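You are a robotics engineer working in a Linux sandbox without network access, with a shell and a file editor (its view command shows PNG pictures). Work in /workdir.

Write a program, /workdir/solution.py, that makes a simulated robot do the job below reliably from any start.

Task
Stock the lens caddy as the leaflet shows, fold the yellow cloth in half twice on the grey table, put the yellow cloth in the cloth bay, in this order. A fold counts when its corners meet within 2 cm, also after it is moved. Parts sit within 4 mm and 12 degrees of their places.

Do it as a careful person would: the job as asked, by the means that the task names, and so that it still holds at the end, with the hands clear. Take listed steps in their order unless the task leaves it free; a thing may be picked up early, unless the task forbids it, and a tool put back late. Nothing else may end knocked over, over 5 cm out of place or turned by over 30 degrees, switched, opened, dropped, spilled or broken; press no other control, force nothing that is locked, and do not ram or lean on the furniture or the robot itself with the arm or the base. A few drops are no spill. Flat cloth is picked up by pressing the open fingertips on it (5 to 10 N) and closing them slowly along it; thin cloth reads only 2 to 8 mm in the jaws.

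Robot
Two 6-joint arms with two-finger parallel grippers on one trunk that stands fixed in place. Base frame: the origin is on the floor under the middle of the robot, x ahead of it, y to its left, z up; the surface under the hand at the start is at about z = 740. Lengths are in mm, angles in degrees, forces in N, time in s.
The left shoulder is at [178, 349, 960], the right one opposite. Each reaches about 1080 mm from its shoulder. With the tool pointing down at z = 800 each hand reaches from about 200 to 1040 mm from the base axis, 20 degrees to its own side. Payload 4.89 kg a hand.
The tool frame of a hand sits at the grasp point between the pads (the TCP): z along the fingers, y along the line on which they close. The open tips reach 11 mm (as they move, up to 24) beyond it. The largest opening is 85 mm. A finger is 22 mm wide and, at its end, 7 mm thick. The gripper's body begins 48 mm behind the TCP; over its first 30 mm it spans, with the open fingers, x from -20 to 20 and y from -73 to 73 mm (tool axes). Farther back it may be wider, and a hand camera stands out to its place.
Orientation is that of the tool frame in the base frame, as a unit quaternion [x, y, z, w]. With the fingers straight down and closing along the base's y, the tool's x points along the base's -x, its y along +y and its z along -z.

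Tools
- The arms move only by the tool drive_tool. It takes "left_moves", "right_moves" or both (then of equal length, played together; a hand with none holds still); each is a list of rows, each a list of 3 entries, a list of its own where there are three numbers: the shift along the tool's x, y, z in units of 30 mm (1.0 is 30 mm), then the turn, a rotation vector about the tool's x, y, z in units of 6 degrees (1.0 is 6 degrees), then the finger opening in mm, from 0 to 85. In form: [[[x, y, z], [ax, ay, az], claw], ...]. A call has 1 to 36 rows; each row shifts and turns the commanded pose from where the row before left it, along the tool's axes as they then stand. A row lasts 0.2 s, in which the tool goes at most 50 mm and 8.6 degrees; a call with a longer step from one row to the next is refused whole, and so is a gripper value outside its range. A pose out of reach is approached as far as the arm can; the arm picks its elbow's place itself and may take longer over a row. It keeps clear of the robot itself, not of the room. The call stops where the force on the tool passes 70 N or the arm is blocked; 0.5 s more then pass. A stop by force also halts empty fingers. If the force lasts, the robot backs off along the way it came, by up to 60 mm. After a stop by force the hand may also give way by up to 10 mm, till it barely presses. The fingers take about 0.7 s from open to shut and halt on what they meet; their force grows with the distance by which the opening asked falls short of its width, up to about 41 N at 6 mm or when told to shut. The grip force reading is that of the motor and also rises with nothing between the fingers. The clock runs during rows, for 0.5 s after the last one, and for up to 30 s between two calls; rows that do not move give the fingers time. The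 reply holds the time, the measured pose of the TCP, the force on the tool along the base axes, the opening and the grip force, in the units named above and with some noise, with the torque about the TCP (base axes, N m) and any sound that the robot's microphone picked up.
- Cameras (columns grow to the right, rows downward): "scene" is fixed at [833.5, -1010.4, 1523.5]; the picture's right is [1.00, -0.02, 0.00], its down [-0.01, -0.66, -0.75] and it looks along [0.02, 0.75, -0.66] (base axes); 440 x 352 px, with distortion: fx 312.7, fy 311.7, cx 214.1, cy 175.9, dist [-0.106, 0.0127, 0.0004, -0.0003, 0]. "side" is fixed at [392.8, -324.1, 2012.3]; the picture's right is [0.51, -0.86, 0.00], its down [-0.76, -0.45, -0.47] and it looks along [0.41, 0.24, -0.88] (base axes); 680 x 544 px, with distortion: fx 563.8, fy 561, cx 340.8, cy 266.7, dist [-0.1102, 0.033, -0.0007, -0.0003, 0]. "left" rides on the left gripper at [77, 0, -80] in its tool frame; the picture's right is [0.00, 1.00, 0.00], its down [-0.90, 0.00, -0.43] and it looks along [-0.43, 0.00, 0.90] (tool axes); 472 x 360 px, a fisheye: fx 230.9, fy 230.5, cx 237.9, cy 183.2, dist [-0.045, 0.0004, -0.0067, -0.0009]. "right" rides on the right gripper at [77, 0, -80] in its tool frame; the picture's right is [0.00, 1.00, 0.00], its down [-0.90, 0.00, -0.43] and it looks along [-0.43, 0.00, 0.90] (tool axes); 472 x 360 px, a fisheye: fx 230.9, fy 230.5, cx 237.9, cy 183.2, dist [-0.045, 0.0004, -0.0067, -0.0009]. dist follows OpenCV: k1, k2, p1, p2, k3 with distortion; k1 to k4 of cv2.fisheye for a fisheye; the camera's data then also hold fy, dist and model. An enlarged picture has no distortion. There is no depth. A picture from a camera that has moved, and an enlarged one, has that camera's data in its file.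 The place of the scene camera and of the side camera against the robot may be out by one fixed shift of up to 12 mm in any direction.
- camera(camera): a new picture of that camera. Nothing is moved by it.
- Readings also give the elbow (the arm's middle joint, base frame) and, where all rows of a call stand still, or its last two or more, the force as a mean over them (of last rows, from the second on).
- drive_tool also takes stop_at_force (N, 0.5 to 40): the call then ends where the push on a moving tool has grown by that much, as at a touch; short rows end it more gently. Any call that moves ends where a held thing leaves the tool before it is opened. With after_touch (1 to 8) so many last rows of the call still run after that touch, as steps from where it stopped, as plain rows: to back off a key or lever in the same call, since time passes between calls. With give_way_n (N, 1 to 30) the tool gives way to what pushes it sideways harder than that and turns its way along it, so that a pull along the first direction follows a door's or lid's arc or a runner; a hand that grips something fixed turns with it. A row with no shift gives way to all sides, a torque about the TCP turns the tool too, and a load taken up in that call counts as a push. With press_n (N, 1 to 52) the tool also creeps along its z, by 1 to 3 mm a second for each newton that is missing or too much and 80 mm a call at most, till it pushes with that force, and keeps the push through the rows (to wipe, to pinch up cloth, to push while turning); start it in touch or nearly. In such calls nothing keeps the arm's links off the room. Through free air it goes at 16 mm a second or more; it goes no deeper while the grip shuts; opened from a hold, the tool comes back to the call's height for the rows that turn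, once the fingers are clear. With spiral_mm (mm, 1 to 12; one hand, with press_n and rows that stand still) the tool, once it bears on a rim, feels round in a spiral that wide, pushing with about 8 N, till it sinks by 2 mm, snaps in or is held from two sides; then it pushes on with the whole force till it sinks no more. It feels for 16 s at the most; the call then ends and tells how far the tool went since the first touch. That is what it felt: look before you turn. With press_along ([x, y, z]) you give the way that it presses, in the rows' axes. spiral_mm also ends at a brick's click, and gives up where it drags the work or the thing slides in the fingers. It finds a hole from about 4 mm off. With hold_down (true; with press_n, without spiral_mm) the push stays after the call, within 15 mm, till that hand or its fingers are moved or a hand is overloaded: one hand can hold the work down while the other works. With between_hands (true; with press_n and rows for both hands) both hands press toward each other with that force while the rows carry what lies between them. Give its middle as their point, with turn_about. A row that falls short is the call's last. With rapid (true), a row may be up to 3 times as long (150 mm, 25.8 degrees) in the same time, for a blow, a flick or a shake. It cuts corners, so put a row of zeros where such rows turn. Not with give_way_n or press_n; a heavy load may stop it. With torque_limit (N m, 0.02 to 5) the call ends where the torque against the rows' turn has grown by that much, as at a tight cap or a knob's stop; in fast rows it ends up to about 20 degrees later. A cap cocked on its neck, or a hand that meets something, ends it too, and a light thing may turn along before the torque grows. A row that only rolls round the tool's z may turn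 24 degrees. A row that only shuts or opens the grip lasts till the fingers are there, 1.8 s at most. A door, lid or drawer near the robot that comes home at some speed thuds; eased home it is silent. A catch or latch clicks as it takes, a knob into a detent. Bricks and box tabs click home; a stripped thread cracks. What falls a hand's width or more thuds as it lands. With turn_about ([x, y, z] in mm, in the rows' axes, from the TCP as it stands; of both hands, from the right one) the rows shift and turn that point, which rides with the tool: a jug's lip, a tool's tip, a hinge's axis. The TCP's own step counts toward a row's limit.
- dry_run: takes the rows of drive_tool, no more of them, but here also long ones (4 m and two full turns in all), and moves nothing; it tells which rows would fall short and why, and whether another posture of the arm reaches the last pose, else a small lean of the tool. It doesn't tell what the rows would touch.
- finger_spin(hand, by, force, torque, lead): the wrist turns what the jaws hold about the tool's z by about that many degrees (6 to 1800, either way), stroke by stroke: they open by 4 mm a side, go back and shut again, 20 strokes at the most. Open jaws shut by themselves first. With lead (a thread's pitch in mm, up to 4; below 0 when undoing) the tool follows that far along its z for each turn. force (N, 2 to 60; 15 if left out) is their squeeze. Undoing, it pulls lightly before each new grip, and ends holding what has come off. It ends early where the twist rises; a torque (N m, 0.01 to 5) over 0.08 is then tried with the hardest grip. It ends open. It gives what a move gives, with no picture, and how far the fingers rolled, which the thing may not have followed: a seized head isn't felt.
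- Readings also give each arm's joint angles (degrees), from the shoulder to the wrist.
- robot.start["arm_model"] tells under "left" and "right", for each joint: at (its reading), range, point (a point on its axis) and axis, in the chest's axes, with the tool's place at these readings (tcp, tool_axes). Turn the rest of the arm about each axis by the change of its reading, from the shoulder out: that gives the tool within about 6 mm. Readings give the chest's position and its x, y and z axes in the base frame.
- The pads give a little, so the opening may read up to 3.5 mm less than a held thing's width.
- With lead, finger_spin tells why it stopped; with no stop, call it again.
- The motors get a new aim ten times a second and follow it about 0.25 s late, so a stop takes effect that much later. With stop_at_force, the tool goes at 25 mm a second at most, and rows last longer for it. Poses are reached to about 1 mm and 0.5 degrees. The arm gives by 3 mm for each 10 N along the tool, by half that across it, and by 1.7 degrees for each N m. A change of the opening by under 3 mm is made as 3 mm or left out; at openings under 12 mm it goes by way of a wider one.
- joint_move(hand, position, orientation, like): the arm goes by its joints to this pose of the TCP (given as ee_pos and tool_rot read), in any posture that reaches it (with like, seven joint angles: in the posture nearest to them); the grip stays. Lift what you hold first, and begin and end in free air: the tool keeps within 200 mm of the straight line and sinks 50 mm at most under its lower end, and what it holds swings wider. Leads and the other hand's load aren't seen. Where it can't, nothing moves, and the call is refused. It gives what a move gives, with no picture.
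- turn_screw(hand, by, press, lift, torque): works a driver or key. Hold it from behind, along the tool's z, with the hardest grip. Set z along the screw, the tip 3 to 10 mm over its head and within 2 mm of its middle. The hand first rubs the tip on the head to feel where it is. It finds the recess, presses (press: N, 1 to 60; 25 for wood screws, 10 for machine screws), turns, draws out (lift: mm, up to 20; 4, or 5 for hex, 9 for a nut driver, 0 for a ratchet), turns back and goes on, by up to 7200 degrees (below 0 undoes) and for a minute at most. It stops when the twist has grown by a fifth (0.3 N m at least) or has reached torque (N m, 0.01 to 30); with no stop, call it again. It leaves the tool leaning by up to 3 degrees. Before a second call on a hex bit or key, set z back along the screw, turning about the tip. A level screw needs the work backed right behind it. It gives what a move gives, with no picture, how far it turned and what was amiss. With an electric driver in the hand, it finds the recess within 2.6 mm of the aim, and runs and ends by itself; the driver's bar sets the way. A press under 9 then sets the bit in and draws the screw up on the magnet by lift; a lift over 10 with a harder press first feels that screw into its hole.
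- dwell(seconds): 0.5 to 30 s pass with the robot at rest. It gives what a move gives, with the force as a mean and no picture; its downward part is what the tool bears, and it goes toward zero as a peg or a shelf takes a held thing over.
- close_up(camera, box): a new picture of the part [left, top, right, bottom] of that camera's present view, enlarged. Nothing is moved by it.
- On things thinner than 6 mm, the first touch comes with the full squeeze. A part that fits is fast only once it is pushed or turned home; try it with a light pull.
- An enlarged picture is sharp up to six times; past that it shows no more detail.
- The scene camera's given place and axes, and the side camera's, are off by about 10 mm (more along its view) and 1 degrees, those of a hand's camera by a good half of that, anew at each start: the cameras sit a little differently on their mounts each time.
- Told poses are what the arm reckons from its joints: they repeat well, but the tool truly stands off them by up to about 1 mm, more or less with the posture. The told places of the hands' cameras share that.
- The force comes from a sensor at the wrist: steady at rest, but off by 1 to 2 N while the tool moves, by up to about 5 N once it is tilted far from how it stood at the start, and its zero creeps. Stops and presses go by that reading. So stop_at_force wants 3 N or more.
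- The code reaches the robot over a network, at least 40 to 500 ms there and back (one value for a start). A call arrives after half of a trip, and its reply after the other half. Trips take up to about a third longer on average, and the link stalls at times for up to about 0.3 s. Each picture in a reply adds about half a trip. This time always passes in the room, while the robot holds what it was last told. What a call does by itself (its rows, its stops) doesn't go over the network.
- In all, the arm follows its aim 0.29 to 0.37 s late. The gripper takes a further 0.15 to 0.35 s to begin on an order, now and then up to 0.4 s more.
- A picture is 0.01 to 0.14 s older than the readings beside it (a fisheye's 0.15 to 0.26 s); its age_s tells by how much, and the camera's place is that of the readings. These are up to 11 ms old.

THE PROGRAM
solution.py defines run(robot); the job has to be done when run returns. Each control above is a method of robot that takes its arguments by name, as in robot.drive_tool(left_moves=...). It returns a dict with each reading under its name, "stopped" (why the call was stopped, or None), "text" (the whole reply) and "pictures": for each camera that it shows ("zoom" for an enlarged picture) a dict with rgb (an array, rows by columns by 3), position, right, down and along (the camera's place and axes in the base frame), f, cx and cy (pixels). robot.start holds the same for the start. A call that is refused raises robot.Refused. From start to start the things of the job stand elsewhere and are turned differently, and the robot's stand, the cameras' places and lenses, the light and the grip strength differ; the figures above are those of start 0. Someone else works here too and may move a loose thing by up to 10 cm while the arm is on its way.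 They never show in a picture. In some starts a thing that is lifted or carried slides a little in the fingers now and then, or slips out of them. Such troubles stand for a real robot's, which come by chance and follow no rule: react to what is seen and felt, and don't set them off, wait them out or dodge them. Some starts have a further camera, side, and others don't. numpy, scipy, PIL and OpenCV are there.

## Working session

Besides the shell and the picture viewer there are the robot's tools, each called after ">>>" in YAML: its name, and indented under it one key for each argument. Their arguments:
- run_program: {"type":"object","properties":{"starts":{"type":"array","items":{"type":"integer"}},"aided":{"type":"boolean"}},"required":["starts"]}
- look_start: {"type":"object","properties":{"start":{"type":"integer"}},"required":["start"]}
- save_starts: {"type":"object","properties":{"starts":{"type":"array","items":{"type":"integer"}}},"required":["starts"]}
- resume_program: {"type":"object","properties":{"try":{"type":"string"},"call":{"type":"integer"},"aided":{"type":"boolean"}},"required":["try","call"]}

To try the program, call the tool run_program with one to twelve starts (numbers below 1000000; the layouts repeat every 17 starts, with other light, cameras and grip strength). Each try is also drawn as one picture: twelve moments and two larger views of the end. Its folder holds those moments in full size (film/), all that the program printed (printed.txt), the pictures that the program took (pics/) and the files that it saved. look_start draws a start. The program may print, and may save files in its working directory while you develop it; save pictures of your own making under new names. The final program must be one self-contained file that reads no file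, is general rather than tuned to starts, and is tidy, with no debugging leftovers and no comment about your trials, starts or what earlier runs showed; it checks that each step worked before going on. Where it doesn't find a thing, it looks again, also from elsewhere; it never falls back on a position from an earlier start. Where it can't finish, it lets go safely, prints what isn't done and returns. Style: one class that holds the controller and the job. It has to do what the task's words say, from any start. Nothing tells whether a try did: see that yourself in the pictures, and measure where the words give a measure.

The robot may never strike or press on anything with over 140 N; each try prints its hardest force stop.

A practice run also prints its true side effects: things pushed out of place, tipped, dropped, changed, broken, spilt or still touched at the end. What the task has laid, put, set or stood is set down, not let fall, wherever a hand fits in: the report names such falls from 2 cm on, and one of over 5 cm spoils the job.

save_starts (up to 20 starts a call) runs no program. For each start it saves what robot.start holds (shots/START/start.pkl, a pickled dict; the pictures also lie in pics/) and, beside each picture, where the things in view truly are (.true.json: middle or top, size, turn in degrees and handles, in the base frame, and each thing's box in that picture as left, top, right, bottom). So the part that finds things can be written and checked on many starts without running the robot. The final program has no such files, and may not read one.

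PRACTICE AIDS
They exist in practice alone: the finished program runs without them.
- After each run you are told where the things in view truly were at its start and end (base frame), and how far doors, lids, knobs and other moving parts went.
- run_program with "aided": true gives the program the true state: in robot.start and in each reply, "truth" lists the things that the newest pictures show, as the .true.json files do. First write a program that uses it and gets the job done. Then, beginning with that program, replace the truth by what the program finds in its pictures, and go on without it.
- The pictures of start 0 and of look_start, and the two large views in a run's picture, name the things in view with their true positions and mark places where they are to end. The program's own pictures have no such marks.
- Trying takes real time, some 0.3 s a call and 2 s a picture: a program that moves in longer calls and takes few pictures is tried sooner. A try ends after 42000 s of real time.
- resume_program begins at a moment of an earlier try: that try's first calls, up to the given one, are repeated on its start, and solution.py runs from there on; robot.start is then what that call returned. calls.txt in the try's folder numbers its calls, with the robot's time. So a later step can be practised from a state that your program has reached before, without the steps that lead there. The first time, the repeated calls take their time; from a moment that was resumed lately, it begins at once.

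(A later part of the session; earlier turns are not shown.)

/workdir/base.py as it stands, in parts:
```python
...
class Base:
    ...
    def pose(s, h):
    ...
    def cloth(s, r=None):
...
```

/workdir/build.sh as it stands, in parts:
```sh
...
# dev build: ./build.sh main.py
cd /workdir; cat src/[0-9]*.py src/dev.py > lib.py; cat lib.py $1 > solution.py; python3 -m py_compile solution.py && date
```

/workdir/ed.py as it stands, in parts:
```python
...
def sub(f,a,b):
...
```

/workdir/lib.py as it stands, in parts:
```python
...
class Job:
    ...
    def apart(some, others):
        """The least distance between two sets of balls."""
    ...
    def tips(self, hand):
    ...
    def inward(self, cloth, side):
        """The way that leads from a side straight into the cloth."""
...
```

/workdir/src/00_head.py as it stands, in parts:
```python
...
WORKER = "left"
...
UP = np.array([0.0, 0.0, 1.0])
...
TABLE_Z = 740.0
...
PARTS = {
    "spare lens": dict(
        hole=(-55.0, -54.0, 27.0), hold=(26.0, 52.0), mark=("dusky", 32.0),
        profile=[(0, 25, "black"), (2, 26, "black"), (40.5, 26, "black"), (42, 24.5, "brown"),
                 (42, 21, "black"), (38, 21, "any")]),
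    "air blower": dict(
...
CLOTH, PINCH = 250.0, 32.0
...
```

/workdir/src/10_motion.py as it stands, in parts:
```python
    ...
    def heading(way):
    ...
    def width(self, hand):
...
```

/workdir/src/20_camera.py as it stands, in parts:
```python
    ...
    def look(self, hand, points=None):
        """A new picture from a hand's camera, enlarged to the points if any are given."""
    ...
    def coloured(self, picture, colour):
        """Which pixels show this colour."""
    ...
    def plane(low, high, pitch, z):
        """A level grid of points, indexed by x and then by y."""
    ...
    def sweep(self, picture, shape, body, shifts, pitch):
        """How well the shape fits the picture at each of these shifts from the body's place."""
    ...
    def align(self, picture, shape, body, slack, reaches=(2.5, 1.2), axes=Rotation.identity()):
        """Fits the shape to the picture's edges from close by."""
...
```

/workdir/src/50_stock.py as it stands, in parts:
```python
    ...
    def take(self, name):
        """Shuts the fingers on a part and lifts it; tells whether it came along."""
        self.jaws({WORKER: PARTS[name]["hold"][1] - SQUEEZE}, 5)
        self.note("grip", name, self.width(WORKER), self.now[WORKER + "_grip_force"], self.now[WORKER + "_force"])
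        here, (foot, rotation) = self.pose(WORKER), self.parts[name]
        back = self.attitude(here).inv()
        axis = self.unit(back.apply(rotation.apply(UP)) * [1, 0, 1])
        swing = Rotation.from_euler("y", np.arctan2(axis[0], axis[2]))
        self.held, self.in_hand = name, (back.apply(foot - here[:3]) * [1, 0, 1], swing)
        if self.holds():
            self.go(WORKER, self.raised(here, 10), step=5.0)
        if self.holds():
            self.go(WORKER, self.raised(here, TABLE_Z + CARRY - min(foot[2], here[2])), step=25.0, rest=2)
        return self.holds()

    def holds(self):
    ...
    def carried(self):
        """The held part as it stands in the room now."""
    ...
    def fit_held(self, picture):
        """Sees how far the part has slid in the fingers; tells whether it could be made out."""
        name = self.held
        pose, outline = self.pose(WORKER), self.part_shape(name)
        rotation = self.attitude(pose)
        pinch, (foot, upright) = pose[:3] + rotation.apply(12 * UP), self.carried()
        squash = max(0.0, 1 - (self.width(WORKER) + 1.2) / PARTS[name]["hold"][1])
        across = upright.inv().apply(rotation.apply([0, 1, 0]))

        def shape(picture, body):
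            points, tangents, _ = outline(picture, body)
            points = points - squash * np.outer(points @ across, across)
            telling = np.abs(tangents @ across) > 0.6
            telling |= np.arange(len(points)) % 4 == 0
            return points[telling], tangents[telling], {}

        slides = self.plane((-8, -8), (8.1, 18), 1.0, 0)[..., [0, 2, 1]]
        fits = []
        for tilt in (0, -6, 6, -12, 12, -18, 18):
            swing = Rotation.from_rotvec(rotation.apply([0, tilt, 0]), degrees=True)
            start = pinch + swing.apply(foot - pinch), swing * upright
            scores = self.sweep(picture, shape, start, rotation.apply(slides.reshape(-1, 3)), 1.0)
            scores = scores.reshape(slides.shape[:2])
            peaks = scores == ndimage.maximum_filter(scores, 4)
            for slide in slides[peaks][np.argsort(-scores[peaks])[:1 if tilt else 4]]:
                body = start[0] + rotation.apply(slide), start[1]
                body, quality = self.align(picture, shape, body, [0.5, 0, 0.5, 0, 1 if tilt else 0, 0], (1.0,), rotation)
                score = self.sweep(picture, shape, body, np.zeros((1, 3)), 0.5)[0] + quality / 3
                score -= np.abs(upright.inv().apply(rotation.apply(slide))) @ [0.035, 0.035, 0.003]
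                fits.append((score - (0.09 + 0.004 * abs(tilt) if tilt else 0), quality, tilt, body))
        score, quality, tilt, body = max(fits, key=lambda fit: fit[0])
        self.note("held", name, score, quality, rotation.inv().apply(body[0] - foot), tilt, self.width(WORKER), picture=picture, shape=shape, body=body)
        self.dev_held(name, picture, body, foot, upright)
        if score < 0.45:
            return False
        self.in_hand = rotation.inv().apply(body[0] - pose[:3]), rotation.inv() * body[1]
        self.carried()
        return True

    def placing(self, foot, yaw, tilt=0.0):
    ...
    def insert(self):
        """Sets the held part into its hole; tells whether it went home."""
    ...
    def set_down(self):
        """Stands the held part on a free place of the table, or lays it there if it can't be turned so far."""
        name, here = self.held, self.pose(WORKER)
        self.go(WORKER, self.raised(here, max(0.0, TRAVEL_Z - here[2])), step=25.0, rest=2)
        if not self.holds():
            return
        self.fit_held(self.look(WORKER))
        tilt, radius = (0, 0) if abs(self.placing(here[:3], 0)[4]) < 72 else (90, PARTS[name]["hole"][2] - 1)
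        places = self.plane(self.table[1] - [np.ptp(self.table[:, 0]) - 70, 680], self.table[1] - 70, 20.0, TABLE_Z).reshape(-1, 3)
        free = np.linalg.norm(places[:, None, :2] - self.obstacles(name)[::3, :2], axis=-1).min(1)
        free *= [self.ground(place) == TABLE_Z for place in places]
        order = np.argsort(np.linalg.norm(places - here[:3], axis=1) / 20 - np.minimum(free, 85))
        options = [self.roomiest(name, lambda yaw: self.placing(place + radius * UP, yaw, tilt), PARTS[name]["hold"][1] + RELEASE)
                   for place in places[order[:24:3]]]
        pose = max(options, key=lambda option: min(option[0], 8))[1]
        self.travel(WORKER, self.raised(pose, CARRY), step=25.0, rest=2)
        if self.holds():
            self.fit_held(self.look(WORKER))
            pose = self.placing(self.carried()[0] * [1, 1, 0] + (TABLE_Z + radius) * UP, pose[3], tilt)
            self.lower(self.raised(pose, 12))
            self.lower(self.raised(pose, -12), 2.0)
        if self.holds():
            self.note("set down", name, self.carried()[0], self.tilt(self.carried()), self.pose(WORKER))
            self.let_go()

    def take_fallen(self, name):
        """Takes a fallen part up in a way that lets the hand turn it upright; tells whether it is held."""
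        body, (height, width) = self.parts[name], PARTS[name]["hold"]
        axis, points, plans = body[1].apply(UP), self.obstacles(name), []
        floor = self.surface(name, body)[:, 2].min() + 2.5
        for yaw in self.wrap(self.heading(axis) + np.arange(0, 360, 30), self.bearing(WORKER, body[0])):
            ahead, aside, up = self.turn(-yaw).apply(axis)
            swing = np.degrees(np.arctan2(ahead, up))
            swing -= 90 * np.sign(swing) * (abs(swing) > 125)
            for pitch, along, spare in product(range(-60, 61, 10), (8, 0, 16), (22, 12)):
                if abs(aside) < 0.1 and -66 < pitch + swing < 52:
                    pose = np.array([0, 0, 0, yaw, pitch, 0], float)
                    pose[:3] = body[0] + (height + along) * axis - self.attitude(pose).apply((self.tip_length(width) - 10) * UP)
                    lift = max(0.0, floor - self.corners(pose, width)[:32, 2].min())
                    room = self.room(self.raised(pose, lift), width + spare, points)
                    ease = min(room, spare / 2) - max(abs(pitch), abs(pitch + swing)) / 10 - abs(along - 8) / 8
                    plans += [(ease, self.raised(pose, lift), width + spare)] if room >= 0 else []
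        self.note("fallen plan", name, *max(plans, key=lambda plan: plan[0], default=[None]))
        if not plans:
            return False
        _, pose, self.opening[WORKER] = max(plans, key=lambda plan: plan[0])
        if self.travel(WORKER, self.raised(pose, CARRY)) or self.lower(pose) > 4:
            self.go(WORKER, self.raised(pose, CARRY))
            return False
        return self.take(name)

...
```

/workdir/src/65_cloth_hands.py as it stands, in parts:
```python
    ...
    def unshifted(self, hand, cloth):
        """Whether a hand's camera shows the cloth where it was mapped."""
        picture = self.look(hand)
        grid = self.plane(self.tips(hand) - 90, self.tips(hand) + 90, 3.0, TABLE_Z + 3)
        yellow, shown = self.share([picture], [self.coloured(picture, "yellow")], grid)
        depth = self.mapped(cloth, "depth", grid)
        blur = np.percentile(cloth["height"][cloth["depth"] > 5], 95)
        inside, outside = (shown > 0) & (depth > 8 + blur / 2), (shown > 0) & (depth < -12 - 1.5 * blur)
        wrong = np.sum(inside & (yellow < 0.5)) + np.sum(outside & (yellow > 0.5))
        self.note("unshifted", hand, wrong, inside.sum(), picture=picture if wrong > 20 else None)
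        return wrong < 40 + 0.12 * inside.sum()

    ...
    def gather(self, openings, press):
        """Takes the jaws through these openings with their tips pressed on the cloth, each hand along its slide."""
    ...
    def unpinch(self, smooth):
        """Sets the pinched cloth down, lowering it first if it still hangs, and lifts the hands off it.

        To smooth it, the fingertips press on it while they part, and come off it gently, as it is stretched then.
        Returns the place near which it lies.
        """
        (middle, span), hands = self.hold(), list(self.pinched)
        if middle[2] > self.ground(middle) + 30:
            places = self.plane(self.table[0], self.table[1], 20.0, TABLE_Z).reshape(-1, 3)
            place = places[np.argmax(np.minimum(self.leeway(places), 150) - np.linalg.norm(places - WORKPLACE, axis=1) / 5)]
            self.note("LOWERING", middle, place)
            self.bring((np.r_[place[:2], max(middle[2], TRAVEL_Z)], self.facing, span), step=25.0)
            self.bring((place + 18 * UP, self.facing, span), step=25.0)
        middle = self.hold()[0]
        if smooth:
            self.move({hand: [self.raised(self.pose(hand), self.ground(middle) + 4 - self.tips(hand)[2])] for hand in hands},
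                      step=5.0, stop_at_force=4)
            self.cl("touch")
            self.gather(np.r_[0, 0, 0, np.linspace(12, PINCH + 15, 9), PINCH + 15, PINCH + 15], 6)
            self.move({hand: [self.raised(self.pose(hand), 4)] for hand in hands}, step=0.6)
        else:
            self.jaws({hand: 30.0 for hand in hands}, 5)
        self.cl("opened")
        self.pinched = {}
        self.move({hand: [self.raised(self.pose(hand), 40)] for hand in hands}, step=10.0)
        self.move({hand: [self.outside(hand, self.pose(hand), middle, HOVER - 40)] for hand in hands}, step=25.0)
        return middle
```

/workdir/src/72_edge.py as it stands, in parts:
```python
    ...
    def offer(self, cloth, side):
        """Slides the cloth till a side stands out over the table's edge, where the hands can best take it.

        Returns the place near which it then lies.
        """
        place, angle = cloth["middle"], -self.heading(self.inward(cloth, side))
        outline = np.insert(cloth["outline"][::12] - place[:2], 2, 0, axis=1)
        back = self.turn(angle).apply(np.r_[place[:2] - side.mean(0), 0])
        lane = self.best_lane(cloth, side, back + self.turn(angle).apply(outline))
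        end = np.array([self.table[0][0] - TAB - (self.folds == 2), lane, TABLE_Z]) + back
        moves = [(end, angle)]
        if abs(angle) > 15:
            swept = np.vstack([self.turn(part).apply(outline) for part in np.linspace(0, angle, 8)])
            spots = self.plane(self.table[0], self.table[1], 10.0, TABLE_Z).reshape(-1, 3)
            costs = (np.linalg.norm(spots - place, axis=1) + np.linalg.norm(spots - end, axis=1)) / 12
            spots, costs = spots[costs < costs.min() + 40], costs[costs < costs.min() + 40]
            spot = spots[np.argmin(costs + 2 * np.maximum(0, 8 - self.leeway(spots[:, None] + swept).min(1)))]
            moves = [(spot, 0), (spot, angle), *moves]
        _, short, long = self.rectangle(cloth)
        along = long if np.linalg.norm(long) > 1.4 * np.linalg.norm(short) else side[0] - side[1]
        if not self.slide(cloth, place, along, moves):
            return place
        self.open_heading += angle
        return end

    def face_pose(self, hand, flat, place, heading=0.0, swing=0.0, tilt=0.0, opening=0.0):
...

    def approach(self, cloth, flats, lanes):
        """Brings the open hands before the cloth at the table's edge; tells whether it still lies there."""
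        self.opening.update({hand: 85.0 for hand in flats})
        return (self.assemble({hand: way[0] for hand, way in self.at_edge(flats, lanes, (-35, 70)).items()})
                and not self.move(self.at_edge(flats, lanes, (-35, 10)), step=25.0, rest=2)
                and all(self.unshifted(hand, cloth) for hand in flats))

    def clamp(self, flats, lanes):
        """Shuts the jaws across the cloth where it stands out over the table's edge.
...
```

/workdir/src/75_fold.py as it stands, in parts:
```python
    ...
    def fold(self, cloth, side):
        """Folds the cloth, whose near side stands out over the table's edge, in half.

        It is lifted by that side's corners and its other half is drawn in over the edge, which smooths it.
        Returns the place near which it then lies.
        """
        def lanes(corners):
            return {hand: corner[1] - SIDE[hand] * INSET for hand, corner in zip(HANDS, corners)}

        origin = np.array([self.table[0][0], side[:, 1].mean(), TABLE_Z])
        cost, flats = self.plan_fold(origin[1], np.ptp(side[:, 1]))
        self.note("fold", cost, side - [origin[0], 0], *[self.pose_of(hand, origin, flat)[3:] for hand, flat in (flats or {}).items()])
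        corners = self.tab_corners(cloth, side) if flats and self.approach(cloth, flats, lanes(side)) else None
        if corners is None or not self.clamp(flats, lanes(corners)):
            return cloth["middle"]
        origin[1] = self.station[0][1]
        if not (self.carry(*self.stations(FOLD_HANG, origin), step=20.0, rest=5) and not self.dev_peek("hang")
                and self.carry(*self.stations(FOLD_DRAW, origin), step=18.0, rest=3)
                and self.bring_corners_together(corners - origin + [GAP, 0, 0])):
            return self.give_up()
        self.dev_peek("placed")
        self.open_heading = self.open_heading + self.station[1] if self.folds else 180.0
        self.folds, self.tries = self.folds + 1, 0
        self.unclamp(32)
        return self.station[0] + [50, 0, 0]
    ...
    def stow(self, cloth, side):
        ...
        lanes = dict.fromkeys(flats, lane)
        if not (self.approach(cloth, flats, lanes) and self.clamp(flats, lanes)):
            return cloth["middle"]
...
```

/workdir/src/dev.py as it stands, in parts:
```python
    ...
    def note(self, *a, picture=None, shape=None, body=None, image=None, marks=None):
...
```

View /tmp/a.png

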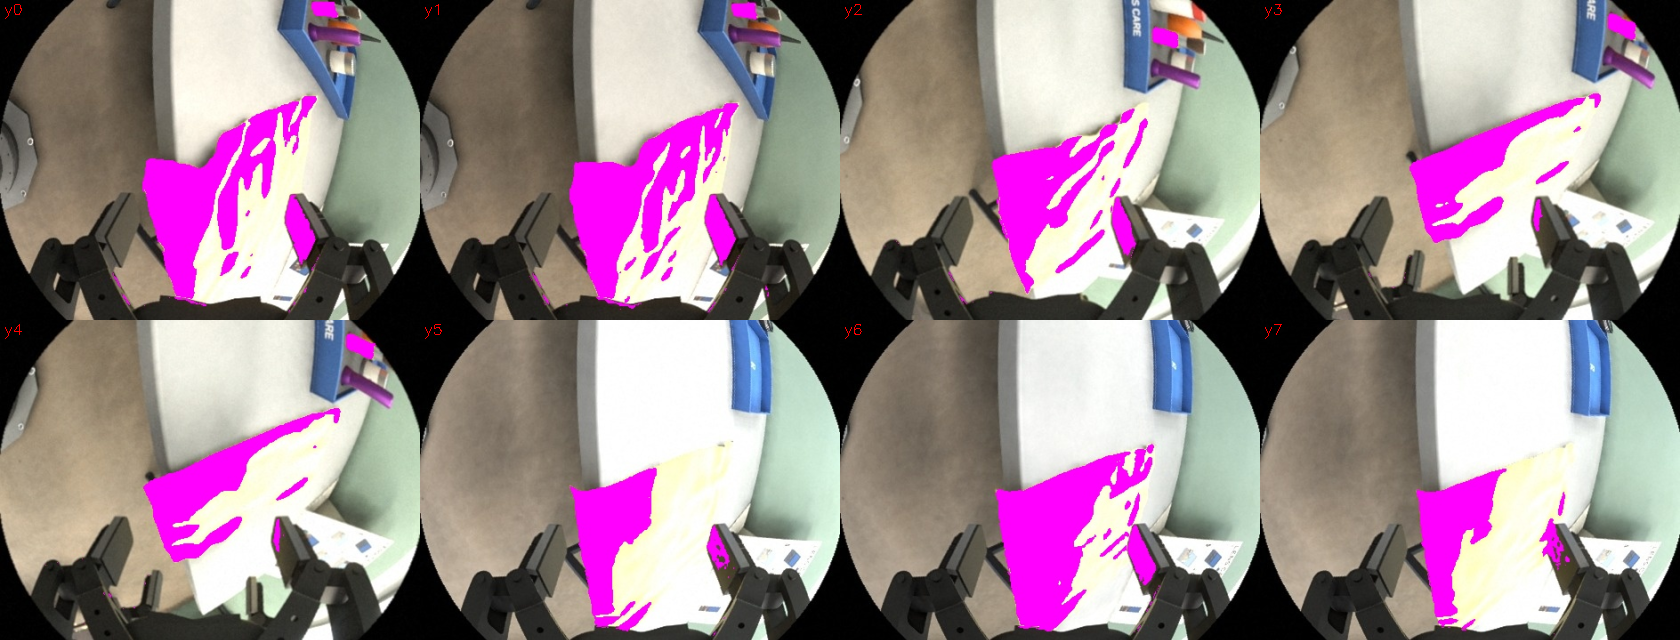

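```bash
cd /workdir && cat ed.py && cat > /tmp/p.py <<'E'
import sys; sys.path.insert(0,'/workdir')
from ed import *
sub('src/65_cloth_hands.py','''        picture = self.look(hand)
        grid = self.plane(self.tips(hand) - 90, self.tips(hand) + 90, 3.0, TABLE_Z + 3)
        yellow, shown = self.share([picture], [self.coloured(picture, "yellow")], grid)
''','''        picture = self.look(hand)
        yellow = self.coloured(picture, "yellow")
        # Where it is overexposed, the cloth looks as white as the table.
        picture["open"] *= yellow | (picture["rgb"][..., :2].min(-1) < 236)
        grid = self.plane(self.tips(hand) - 90, self.tips(hand) + 90, 3.0, TABLE_Z + 3)
        yellow, shown = self.share([picture], [yellow], grid)
''')
sub('src/72_edge.py','''    def approach(self, cloth, flats, lanes):
        """Brings the open hands before the cloth at the table's edge; tells whether it still lies there."""
''','''    def approach(self, flats, lanes):
        """Brings the open hands before the cloth at the table's edge; tells whether they got there."""
''')
sub('src/72_edge.py','''step=25.0, rest=2)
                and all(self.unshifted(hand, cloth) for hand in flats))
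''','''step=25.0, rest=2))
''')
sub('src/75_fold.py','self.approach(cloth, flats, lanes(side))','self.approach(flats, lanes(side))')
sub('src/75_fold.py','if not (self.approach(cloth, flats, lanes) and self.clamp(flats, lanes)):','if not (self.approach(flats, lanes) and self.unshifted(*flats, cloth) and self.clamp(flats, lanes)):')
# press nearer the side on a second try
sub('src/72_edge.py','''        place, angle = cloth["middle"], -self.heading(self.inward(cloth, side))
''','''        angle = -self.heading(self.inward(cloth, side))
        # Pushed from its middle, a creased cloth can buckle; the next time it is drawn from nearer that side.
        share = 0.5 * (not self.folds and self.tries > 2 and abs(angle) < 15)
        place = cloth["middle"] + np.r_[share * (side.mean(0) - cloth["middle"][:2]), 0]
''')
sub('src/72_edge.py','''        if not self.slide(cloth, place, along, moves):
            return place
        self.open_heading += angle
        return end
''','''        if not self.slide(cloth, place, along, moves):
            return cloth["middle"]
        self.open_heading += angle
        return end + cloth["middle"] - place
''')
# no tilt search in the hand
sub('src/50_stock.py','''        pinch, (foot, upright) = pose[:3] + rotation.apply(12 * UP), self.carried()
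''','''        foot, upright = self.carried()
''')
sub('src/50_stock.py','''        fits = []
        for tilt in (0, -6, 6, -12, 12, -18, 18):
            swing = Rotation.from_rotvec(rotation.apply([0, tilt, 0]), degrees=True)
            start = pinch + swing.apply(foot - pinch), swing * upright
            scores = self.sweep(picture, shape, start, rotation.apply(slides.reshape(-1, 3)), 1.0)
            scores = scores.reshape(slides.shape[:2])
            peaks = scores == ndimage.maximum_filter(scores, 4)
            for slide in slides[peaks][np.argsort(-scores[peaks])[:1 if tilt else 4]]:
                body = start[0] + rotation.apply(slide), start[1]
                body, quality = self.align(picture, shape, body, [0.5, 0, 0.5, 0, 1 if tilt else 0, 0], (1.0,), rotation)
                score = self.sweep(picture, shape, body, np.zeros((1, 3)), 0.5)[0] + quality / 3
                score -= np.abs(upright.inv().apply(rotation.apply(slide))) @ [0.035, 0.035, 0.003]
                fits.append((score - (0.09 + 0.004 * abs(tilt) if tilt else 0), quality, tilt, body))
        score, quality, tilt, body = max(fits, key=lambda fit: fit[0])
        self.note("held", name, score, quality, rotation.inv().apply(body[0] - foot), tilt, self.width(WORKER), picture=picture, shape=shape, body=body)
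        self.dev_held(name, picture, body, foot, upright)
        if score < 0.45:
            return False
        self.in_hand = rotation.inv().apply(body[0] - pose[:3]), rotation.inv() * body[1]
        self.carried()
        return True
''','''        scores = self.sweep(picture, shape, (foot, upright), rotation.apply(slides.reshape(-1, 3)), 1.0).reshape(slides.shape[:2])
        peaks, fits = scores == ndimage.maximum_filter(scores, 4), []
        for slide in rotation.apply(slides[peaks][np.argsort(-scores[peaks])[:4]]):
            body, quality = self.align(picture, shape, (foot + slide, upright), [0.5, 0, 0.5, 0, 0, 0], (1.0,), rotation)
            score = self.sweep(picture, shape, body, np.zeros((1, 3)), 0.5)[0] + quality / 3
            fits.append((score - np.abs(upright.inv().apply(slide)) @ [0.035, 0.035, 0.003], body[0]))
        score, place = max(fits, key=lambda fit: fit[0])
        self.note("held", name, score, 0.0, rotation.inv().apply(place - foot), 0, self.width(WORKER), picture=picture, shape=shape, body=(place, upright))
        self.dev_held(name, picture, (place, upright), foot, upright)
        if score > 0.45:
            self.in_hand = rotation.inv().apply(place - pose[:3]), self.in_hand[1]
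            self.carried()
''')
sub('src/50_stock.py','''        """Sees how far the part has slid in the fingers; tells whether it could be made out."""''','''        """Sees how far the part has slid in the fingers."""''')
# regrasp of a part that lies the wrong way round
sub('src/50_stock.py','''        """Takes a fallen part up in a way that lets the hand turn it upright; tells whether it is held."""''','''        """Takes a fallen part up, if that can be in a way that lets the hand turn it upright; tells whether it is held."""''')
sub('src/50_stock.py','''                if abs(aside) < 0.1 and -66 < pitch + swing < 52:
''','''                if abs(aside) < 0.1:
                    awkward = max(abs(pitch), abs(pitch + swing)) if -66 < pitch + swing < 52 else 150 + abs(pitch)
''')
sub('src/50_stock.py','''ease = min(room, spare / 2) - max(abs(pitch), abs(pitch + swing)) / 10 - abs(along - 8) / 8''','''ease = min(room, spare / 2) - awkward / 10 - abs(along - 8) / 8''')
sub('src/50_stock.py','''        """Stands the held part on a free place of the table, or lays it there if it can't be turned so far."""''','''        """Stands the held part on a free place of the table.

        If it can't be turned so far, it is laid there with its top towards the robot, from where it can.
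        """''')
sub('src/50_stock.py','''else (90, PARTS[name]["hole"][2] - 1)
''','''else (90, PARTS[name]["hole"][2] - 1)
        if tilt:
            self.slant = 140.0 * (self.in_hand[1].apply(UP)[0] < 0)
''')
# fingers part no wider than the room allows
sub('src/65_cloth_hands.py','''            self.gather(np.r_[0, 0, 0, np.linspace(12, PINCH + 15, 9), PINCH + 15, PINCH + 15], 6)
''','''            room = self.apart(np.array([[*self.tips(hand), 0] for hand in hands]), self.clutter)
            widest = np.clip(room - 22, 20, PINCH + 15)
            self.note("room", room)
            self.gather(np.r_[0, 0, 0, np.arange(12, widest - 3, 4.4), widest, widest, widest], 6)
''')
E
python3 /tmp/p.py; grep -n "fit_held" src/*.py; cat build.sh; sed -n 1,60p mock2.py
```

```text
import re
def sub(f,a,b):
    f='/workdir/src/'+f; s=open(f).read(); assert s.count(a)==1,(f,a,s.count(a)); open(f,'w').write(s.replace(a,b))
def cut(name):
    """remove a method from whichever file has it; returns (file, position)"""
    import glob
    for f in glob.glob('/workdir/src/[0-9]*.py'):
        s=open(f).read(); m=re.search(r'(    @staticmethod\n)?    def '+name+r'\(.*?\n\n(?=    (def |@|# -)|\Z)',s,re.S)
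        if m: open(f,'w').write(s[:m.start()]+s[m.end():]); return f,m.start()
    raise KeyError(name)
def put(name,text):
    f,i=cut(name); s=open(f).read(); open(f,'w').write(s[:i]+text.strip('\n')+'\n\n'+s[i:])
src/50_stock.py:130:    def fit_held(self, picture):
src/50_stock.py:186:            self.fit_held(picture)
src/50_stock.py:199:            self.fit_held(picture)
src/50_stock.py:250:        self.fit_held(self.look(WORKER))
src/50_stock.py:261:            self.fit_held(self.look(WORKER))
#!/bin/bash
# dev build: ./build.sh main.py
cd /workdir; cat src/[0-9]*.py src/dev.py > lib.py; cat lib.py $1 > solution.py; python3 -m py_compile solution.py && date
from mock import *
for n in map(int,sys.argv[2:]):
    j=mjob(n,sys.argv[1]=='v',sys.argv[1]!='u'); j.robot.loud=sys.argv[1]=='l'; t=time.time(); out=[]; j.dev_peek=lambda *a:None; j.check_room=lambda:None; j.dev_side=lambda *a:None; j.dev_free=lambda *a:None
    j.table[0][0]-=4.7; e=j.table[0][0]
    def rep(tag): out.append('%s w%s'%(tag,np.array(j.robot.worst).astype(int))); j.robot.worst=[99,99,99]
    def ft(f): return [(h[0],*j.pose_of(h,np.array([e,0,0]),r)[3:].round().astype(int).tolist()) for h,r in f.items()]
    rect=lambda x0,x1,y,w:np.array([[x0,y+w/2],[x0,y-w/2],[x1,y-w/2],[x1,y+w/2]])
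    car=j.carry
    def carry(*a,**k):
        ok=car(*a,**k)
        if not ok: out.append('FAIL%s'%(np.r_[a[-1]]-[e,0,740,0,0]).astype(int))
        return ok
    j.carry=carry
    j.tab_corners=lambda c,side:np.c_[side,[740,740]]
    def seer(turn,dy):
        mem={}
        def see(h,g,hd):
            if h not in mem: mem[h]=np.r_[g[:2],742]+[-SIDE[h]*turn,dy,0]
            return mem[h],mem[h][None],None
        return see
    q=rect(e+25,e+275,-260,250); y=j.offer(synth(j,q),q[:2])[1]; rep('offer %d'%y)
    j.see_corner=lambda *a:None
    q=rect(e-18,e+232,y,250); j.fold(synth(j,q),q[:2]); rep('giveup')
    q=rect(e-10,e+240,y,250); j.draw_in(synth(j,q),q[:2]); rep('in')
    q=rect(e+35,e+285,y,250); y=j.offer(synth(j,q),q[[3,2]])[1]; rep('turn %d'%y)
    j.see_corner=seer(6,5)
    q=rect(e-18,e+232,y,250); c,f=j.plan_fold(y,250); j.fold(synth(j,q),q[:2]); rep('fold%d c%d'%(j.folds,c))
    k=n%2; q=rect(e+35,e+160,y,250); y=j.offer(synth(j,q),q[[[0,3],[1,2]][k]])[1]; rep('offer %d'%y)
    j.see_corner=seer(10*(-1)**(n//2),-22*(-1)**(n//2))
    q=rect(e-18,e+232,y,125); c,f=j.plan_fold(y,125); j.fold(synth(j,q),q[:2]); rep('fold%d c%d oh%d'%(j.folds,c,j.open_heading))
    q=rect(e+35,e+160,y,125); t1=time.time(); y=j.offer(synth(j,q),q[:2])[1]; rep('offer %d'%y)
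    q=rect(e-18,e+107,y,125); t1=time.time(); c,f,_,st=j.plan_stow(y); t1=time.time()-t1; j.stow(synth(j,q),q[:2]); rep('stow c%d %s h%d %ds'%(min(c,999),f and ft(f),st[-1][1] if st else 999,t1))
    print(n,j.table[0].astype(int),'cpu %d sim %d'%(time.time()-t,j.now['time_s']),*out,sep='|',flush=True)Traceback (most recent call last):
  File "/tmp/p.py", line 3, in <module>
    sub('src/65_cloth_hands.py','''        picture = self.look(hand)
    ~~~^^^^^^^^^^^^^^^^^^^^^^^^^^^^^^^^^^^^^^^^^^^^^^^^^^^^^^^^^^^^^
            grid = self.plane(self.tips(hand) - 90, self.tips(hand) + 90, 3.0, TABLE_Z + 3)
            ^^^^^^^^^^^^^^^^^^^^^^^^^^^^^^^^^^^^^^^^^^^^^^^^^^^^^^^^^^^^^^^^^^^^^^^^^^^^^^^
    ...<6 lines>...
            yellow, shown = self.share([picture], [yellow], grid)
            ^^^^^^^^^^^^^^^^^^^^^^^^^^^^^^^^^^^^^^^^^^^^^^^^^^^^^
    ''')
    ^^^^
  File "/workdir/ed.py", line 3, in sub
    f='/workdir/src/'+f; s=open(f).read(); assert s.count(a)==1,(f,a,s.count(a)); open(f,'w').write(s.replace(a,b))
                           ~~~~^^^
FileNotFoundError: [Errno 2] No such file or directory: '/workdir/src/src/65_cloth_hands.py'
```

```bash
cd /workdir && sed -i "s#sub('src/#sub('#; s#room - 22, 20#room - 16, 20#" /tmp/p.py && python3 /tmp/p.py && cat mock.py | head -120
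```

```text
from devlib import *
import json, time
class Mock:
    Refused=Exception
    def __init__(s,n):
        s.start=dict(pickle.load(open(f'/workdir/shots/{n%17}/start.pkl','rb'))); T={}
        for f in glob.glob(f'/workdir/shots/{n%17}/pics/*.true.json'):
            t=json.load(open(f)); t=t if isinstance(t,list) else t.get('things',t)
            for x in t: T[x['name']]=x
        s.seen=T; s.now=dict(s.start); s.calls=0; s.job=None; s.worst=[99,99,99]
    def drive_tool(s,**k):
        s.calls+=1; now=dict(s.now,stopped=None,text='')
        n=len(k.get('left_moves') or k['right_moves']); assert 1<=n<=36
        for i in range(n):
            for h in HANDS:
                if h+'_moves' in k:
                    assert len(k[h+'_moves'])==n
                    d,a,g=k[h+'_moves'][i]; assert np.linalg.norm(d)*30<=50*(1+2*k.get('rapid',0)) and np.linalg.norm(a)*6<=8.6,(d,a)
                    R=Rotation.from_quat(now[h+'_tool_rot']); now[h+'_ee_pos']=now[h+'_ee_pos']+R.apply(np.array(d)*30.); now[h+'_tool_rot']=(R*Rotation.from_rotvec(np.array(a)*6.,degrees=True)).as_quat(); now[h+'_gripper_width']=max(g,1.5)
            j=s.job; P={h:j.pose_of(h,now[h+'_ee_pos'],Rotation.from_quat(now[h+'_tool_rot'])) for h in HANDS}; B={h:j.limbs(h,P[h]) for h in HANDS}
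            s.worst=np.minimum(s.worst,[j.apart(*B.values()),min(j.apart(b,j.clutter) for b in B.values()),min(j.spare_reach(h,P[h]) for h in HANDS)])
            if getattr(s,'loud',0) and (j.apart(*B.values())<12 or min(j.apart(b,j.clutter) for b in B.values())<-4 or min(j.spare_reach(h,P[h]) for h in HANDS)<-20):
                import traceback; print('  BAD',[f.name for f in traceback.extract_stack()[1:-3]],i,'/',n,int(j.apart(*B.values())),[int(j.apart(b,j.clutter)) for b in B.values()],[int(j.spare_reach(h,P[h])) for h in HANDS],*[p.round().astype(int) for p in P.values()])
            now['time_s']+=.2
            if k.get('stop_at_force')==3.5 and np.linalg.norm(now['left_ee_pos']-now['right_ee_pos'])>225: now['stopped']='force'; break
        now['time_s']+=.8; s.now=now; return now
def mjob(n,verbose=False,stocked=True):
    r=Mock(n); j=Job(r); r.job=j
    j.note=(lambda *a,**k:print(*[np.round(x,1) if isinstance(x,(float,np.ndarray)) else x for x in a])) if verbose else (lambda *a,**k:None); j.keep=lambda *a,**k:None
    if stocked:
        cd=r.seen['lens caddy']
        for nm,p in PARTS.items(): r.seen[nm]=dict(centre=np.array(cd['centre'])+j.turn(cd['yaw']).apply([*p['hole'][:2],0]))
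    j.dev_setup(); j.unshifted=lambda *a:True; j.dev_hang=lambda:True; j.cl=lambda *a:None; j.dev_trust=lambda c:1.0; j.park('left'); j.park('right'); r.worst=[99,99,99]
    return j
def synth(j,poly):
    poly=np.array(poly,float)[:,:2]; mid=np.r_[poly.mean(0),742.]; g=j.plane(mid-280,mid+280,1.,742)
    m=np.zeros(g.shape[:2],np.uint8); cv2.fillPoly(m,[np.round(poly-g[0,0,:2])[:,::-1].astype(np.int32)],1); m=m>0
    o=np.concatenate([np.linspace(a,b,int(np.linalg.norm(a-b)),endpoint=False) for a,b in zip(poly,np.roll(poly,-1,0))])
    return dict(origin=g[0,0,:2],depth=ndimage.distance_transform_edt(m)-ndimage.distance_transform_edt(~m),rough=0.*m,height=0.*m,grid=g,outline=o,middle=g[m].mean(0),area=m.sum()/62500,whole=True)

def spy(j):
    u=j.unpinch
    def f(*a): j.last=(j.hold(),j.facing); return u(*a)
    j.unpinch=f
def laid(j,pts):
    (m,sp),h=j.last; return m[:2]+j.turn(h).apply(np.c_[pts,np.zeros(len(pts))])[:,:2]
if __name__=='__main__':
  for n in map(int,sys.argv[2:]):
    j=mjob(n,sys.argv[1]=='v',sys.argv[1]!='u'); spy(j); j.robot.loud=sys.argv[1]=='l'; t=time.time(); out=[]
    def rep(tag): (m,sp),h=j.last; out.append('%s %s h%d w%s'%(tag,m[:2].astype(int),h,np.array(j.robot.worst).astype(int))); j.robot.worst=[99,99,99]
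    c=np.array(j.robot.seen['yellow cloth']['centre'])[:2]
    j.shake_out(synth(j,c+[[0,-120],[35,-80],[35,40],[0,110],[-35,40],[-35,-80]])); rep('a')
    j.shake_out(synth(j,laid(j,[[15,125],[-235,125],[-235,-125],[-100,-125],[15,-60]]))); rep('b')
    cl=synth(j,laid(j,[[15,125],[-235,125],[-235,-125],[15,-125]])); assert j.flaw(cl)<4
    for k in range(4):
        cs=j.quadrangle(cl); cost,poses,h=j.plan_hold(cl,[cs[k-1],cs[k]]); out.append('e%d:%d'%(h,min(cost,999)))
    j.shake_out(synth(j,laid(j,[[0,125],[-235,125],[-235,-125],[-20,-125],[0,-105]]))); rep('edge')
    cl=synth(j,laid(j,[[15,135],[-235,125],[-235,-125],[15,-115]]))
    j.true_up(cl); rep('iron')
    j.fold_across(cl); rep('f%d'%j.folds); cl=synth(j,laid(j,[[10,125],[-115,125],[-115,-125],[10,-125]]))
    j.fold_again(cl); rep('f%d s%d'%(j.folds,j.open_side))
    cl=synth(j,laid(j,[[10,62],[-115,62],[-115,-62],[10,-62]]))
    j.stow(cl); rep('stow %d'%np.linalg.norm(j.last[0][0]-j.in_caddy(BAY_MIDDLE))); cl=synth(j,laid(j,[[10,60],[-110,60],[-110,-60],[10,-60]])); assert j.in_bay(cl)
    j.last_area=1.0; j.shake_out(cl); rep('out')
    print(n,j.table[0].astype(int),'cpu %d sim %d'%(time.time()-t,j.now['time_s']),*out,sep='|',flush=True)
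```

```bash
cd /workdir && ls && wc -l src/*.py && cat b.sh && cat e21.py
```

```text
__pycache__
at.sh
b.sh
base.py
build.sh
cal0.py
cal1.py
cal2.py
cx.py
dec.py
dec2.py
devlib.py
e0.py
e1.py
e10.py
e11.py
e12.py
e13.py
e14.py
e15.py
e16.py
e17.py
e18.py
e19.py
e2.py
e20.py
e21.py
e3.py
e4.py
e5.py
e6.py
e7.py
e8.py
e9.py
ed.py
ex.py
ex_stock.py
lg.sh
lib.py
mock.py
mock2.py
mock3.py
mont.py
mounts005.pkl
pics
runs
seq.py
sh2.sh
shots
show.sh
solution.py
sq.py
src
src_old_0130
src_old_0320
src_old_0755
src_old_1600
src_old_1900
src_old_2120
src_old_2150
start0
t1.py
t10.py
t11.py
t12.py
t13.py
t2.py
t20.py
t21.py
t22.py
t23.py
t24.py
t25.py
t26.py
t27.py
t3.py
t30.py
t31.py
t32.py
t33.py
t34.py
t35.py
t36.py
t4.py
t40.py
t41.py
t42.py
t43.py
t44.py
t45.py
t46.py
t5.py
t50.py
t51.py
t6.py
t60.py
t61.py
t62.py
t63.py
t64.py
t65.py
t66.py
t7.py
t70.py
t71.py
t72.py
t73.py
t74.py
t75.py
t76.py
t8.py
t9.py
v.py
   146 src/00_head.py
    41 src/05_init.py
   197 src/10_motion.py
    44 src/15_room.py
   239 src/20_camera.py
    66 src/25_table.py
    92 src/30_caddy.py
    63 src/40_shapes.py
   215 src/45_spot.py
   314 src/50_stock.py
    56 src/55_arms.py
   171 src/60_cloth_see.py
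   231 src/65_cloth_hands.py
   144 src/70_spread.py
   206 src/72_edge.py
   173 src/75_fold.py
   120 src/80_job.py
   139 src/dev.py
  2657 total
#!/bin/bash
cd /workdir; cat cx.py ${1:-ex.py} > /tmp/m.py; ./build.sh /tmp/m.py
def main(s):
    import time
    t0 = time.time()
    Job.dev_late = lambda s: time.time() - t0 > 6600
    Job.dev_splay = 0.15
    def step(s, step):
        Job.dev_shots = ('shut', 'placed', 'drawn') if s.folds == 2 else ()
        if step.__name__ in ('fold', 'stow'): s.save()
    Job.dev_step = step
    KEEP.extend('folds open_heading leaflet'.split())
    s.prepare(); s.stock_caddy(); s.check_stock(); s.note('STOCKED', len(s.stocked), s.now['time_s'])
    for _ in range(5):
        try: s.fold_and_stow(); s.note('DONE'); s.pairs('DONE'); s.shot('done', s.in_caddy(BAY_MIDDLE), 300); s.check_stock(); break
        except Job.Unfinished as e: s.note('UNFINISHED', e)
        except Exception:
            import traceback; s.note('CRASH', traceback.format_exc())
            if s.pinched: s.unpinch(False)
            if s.clamped: s.give_up()
        if s.dev_late(): break
    s.clear_hands()
    s.note('END', s.undone())
```

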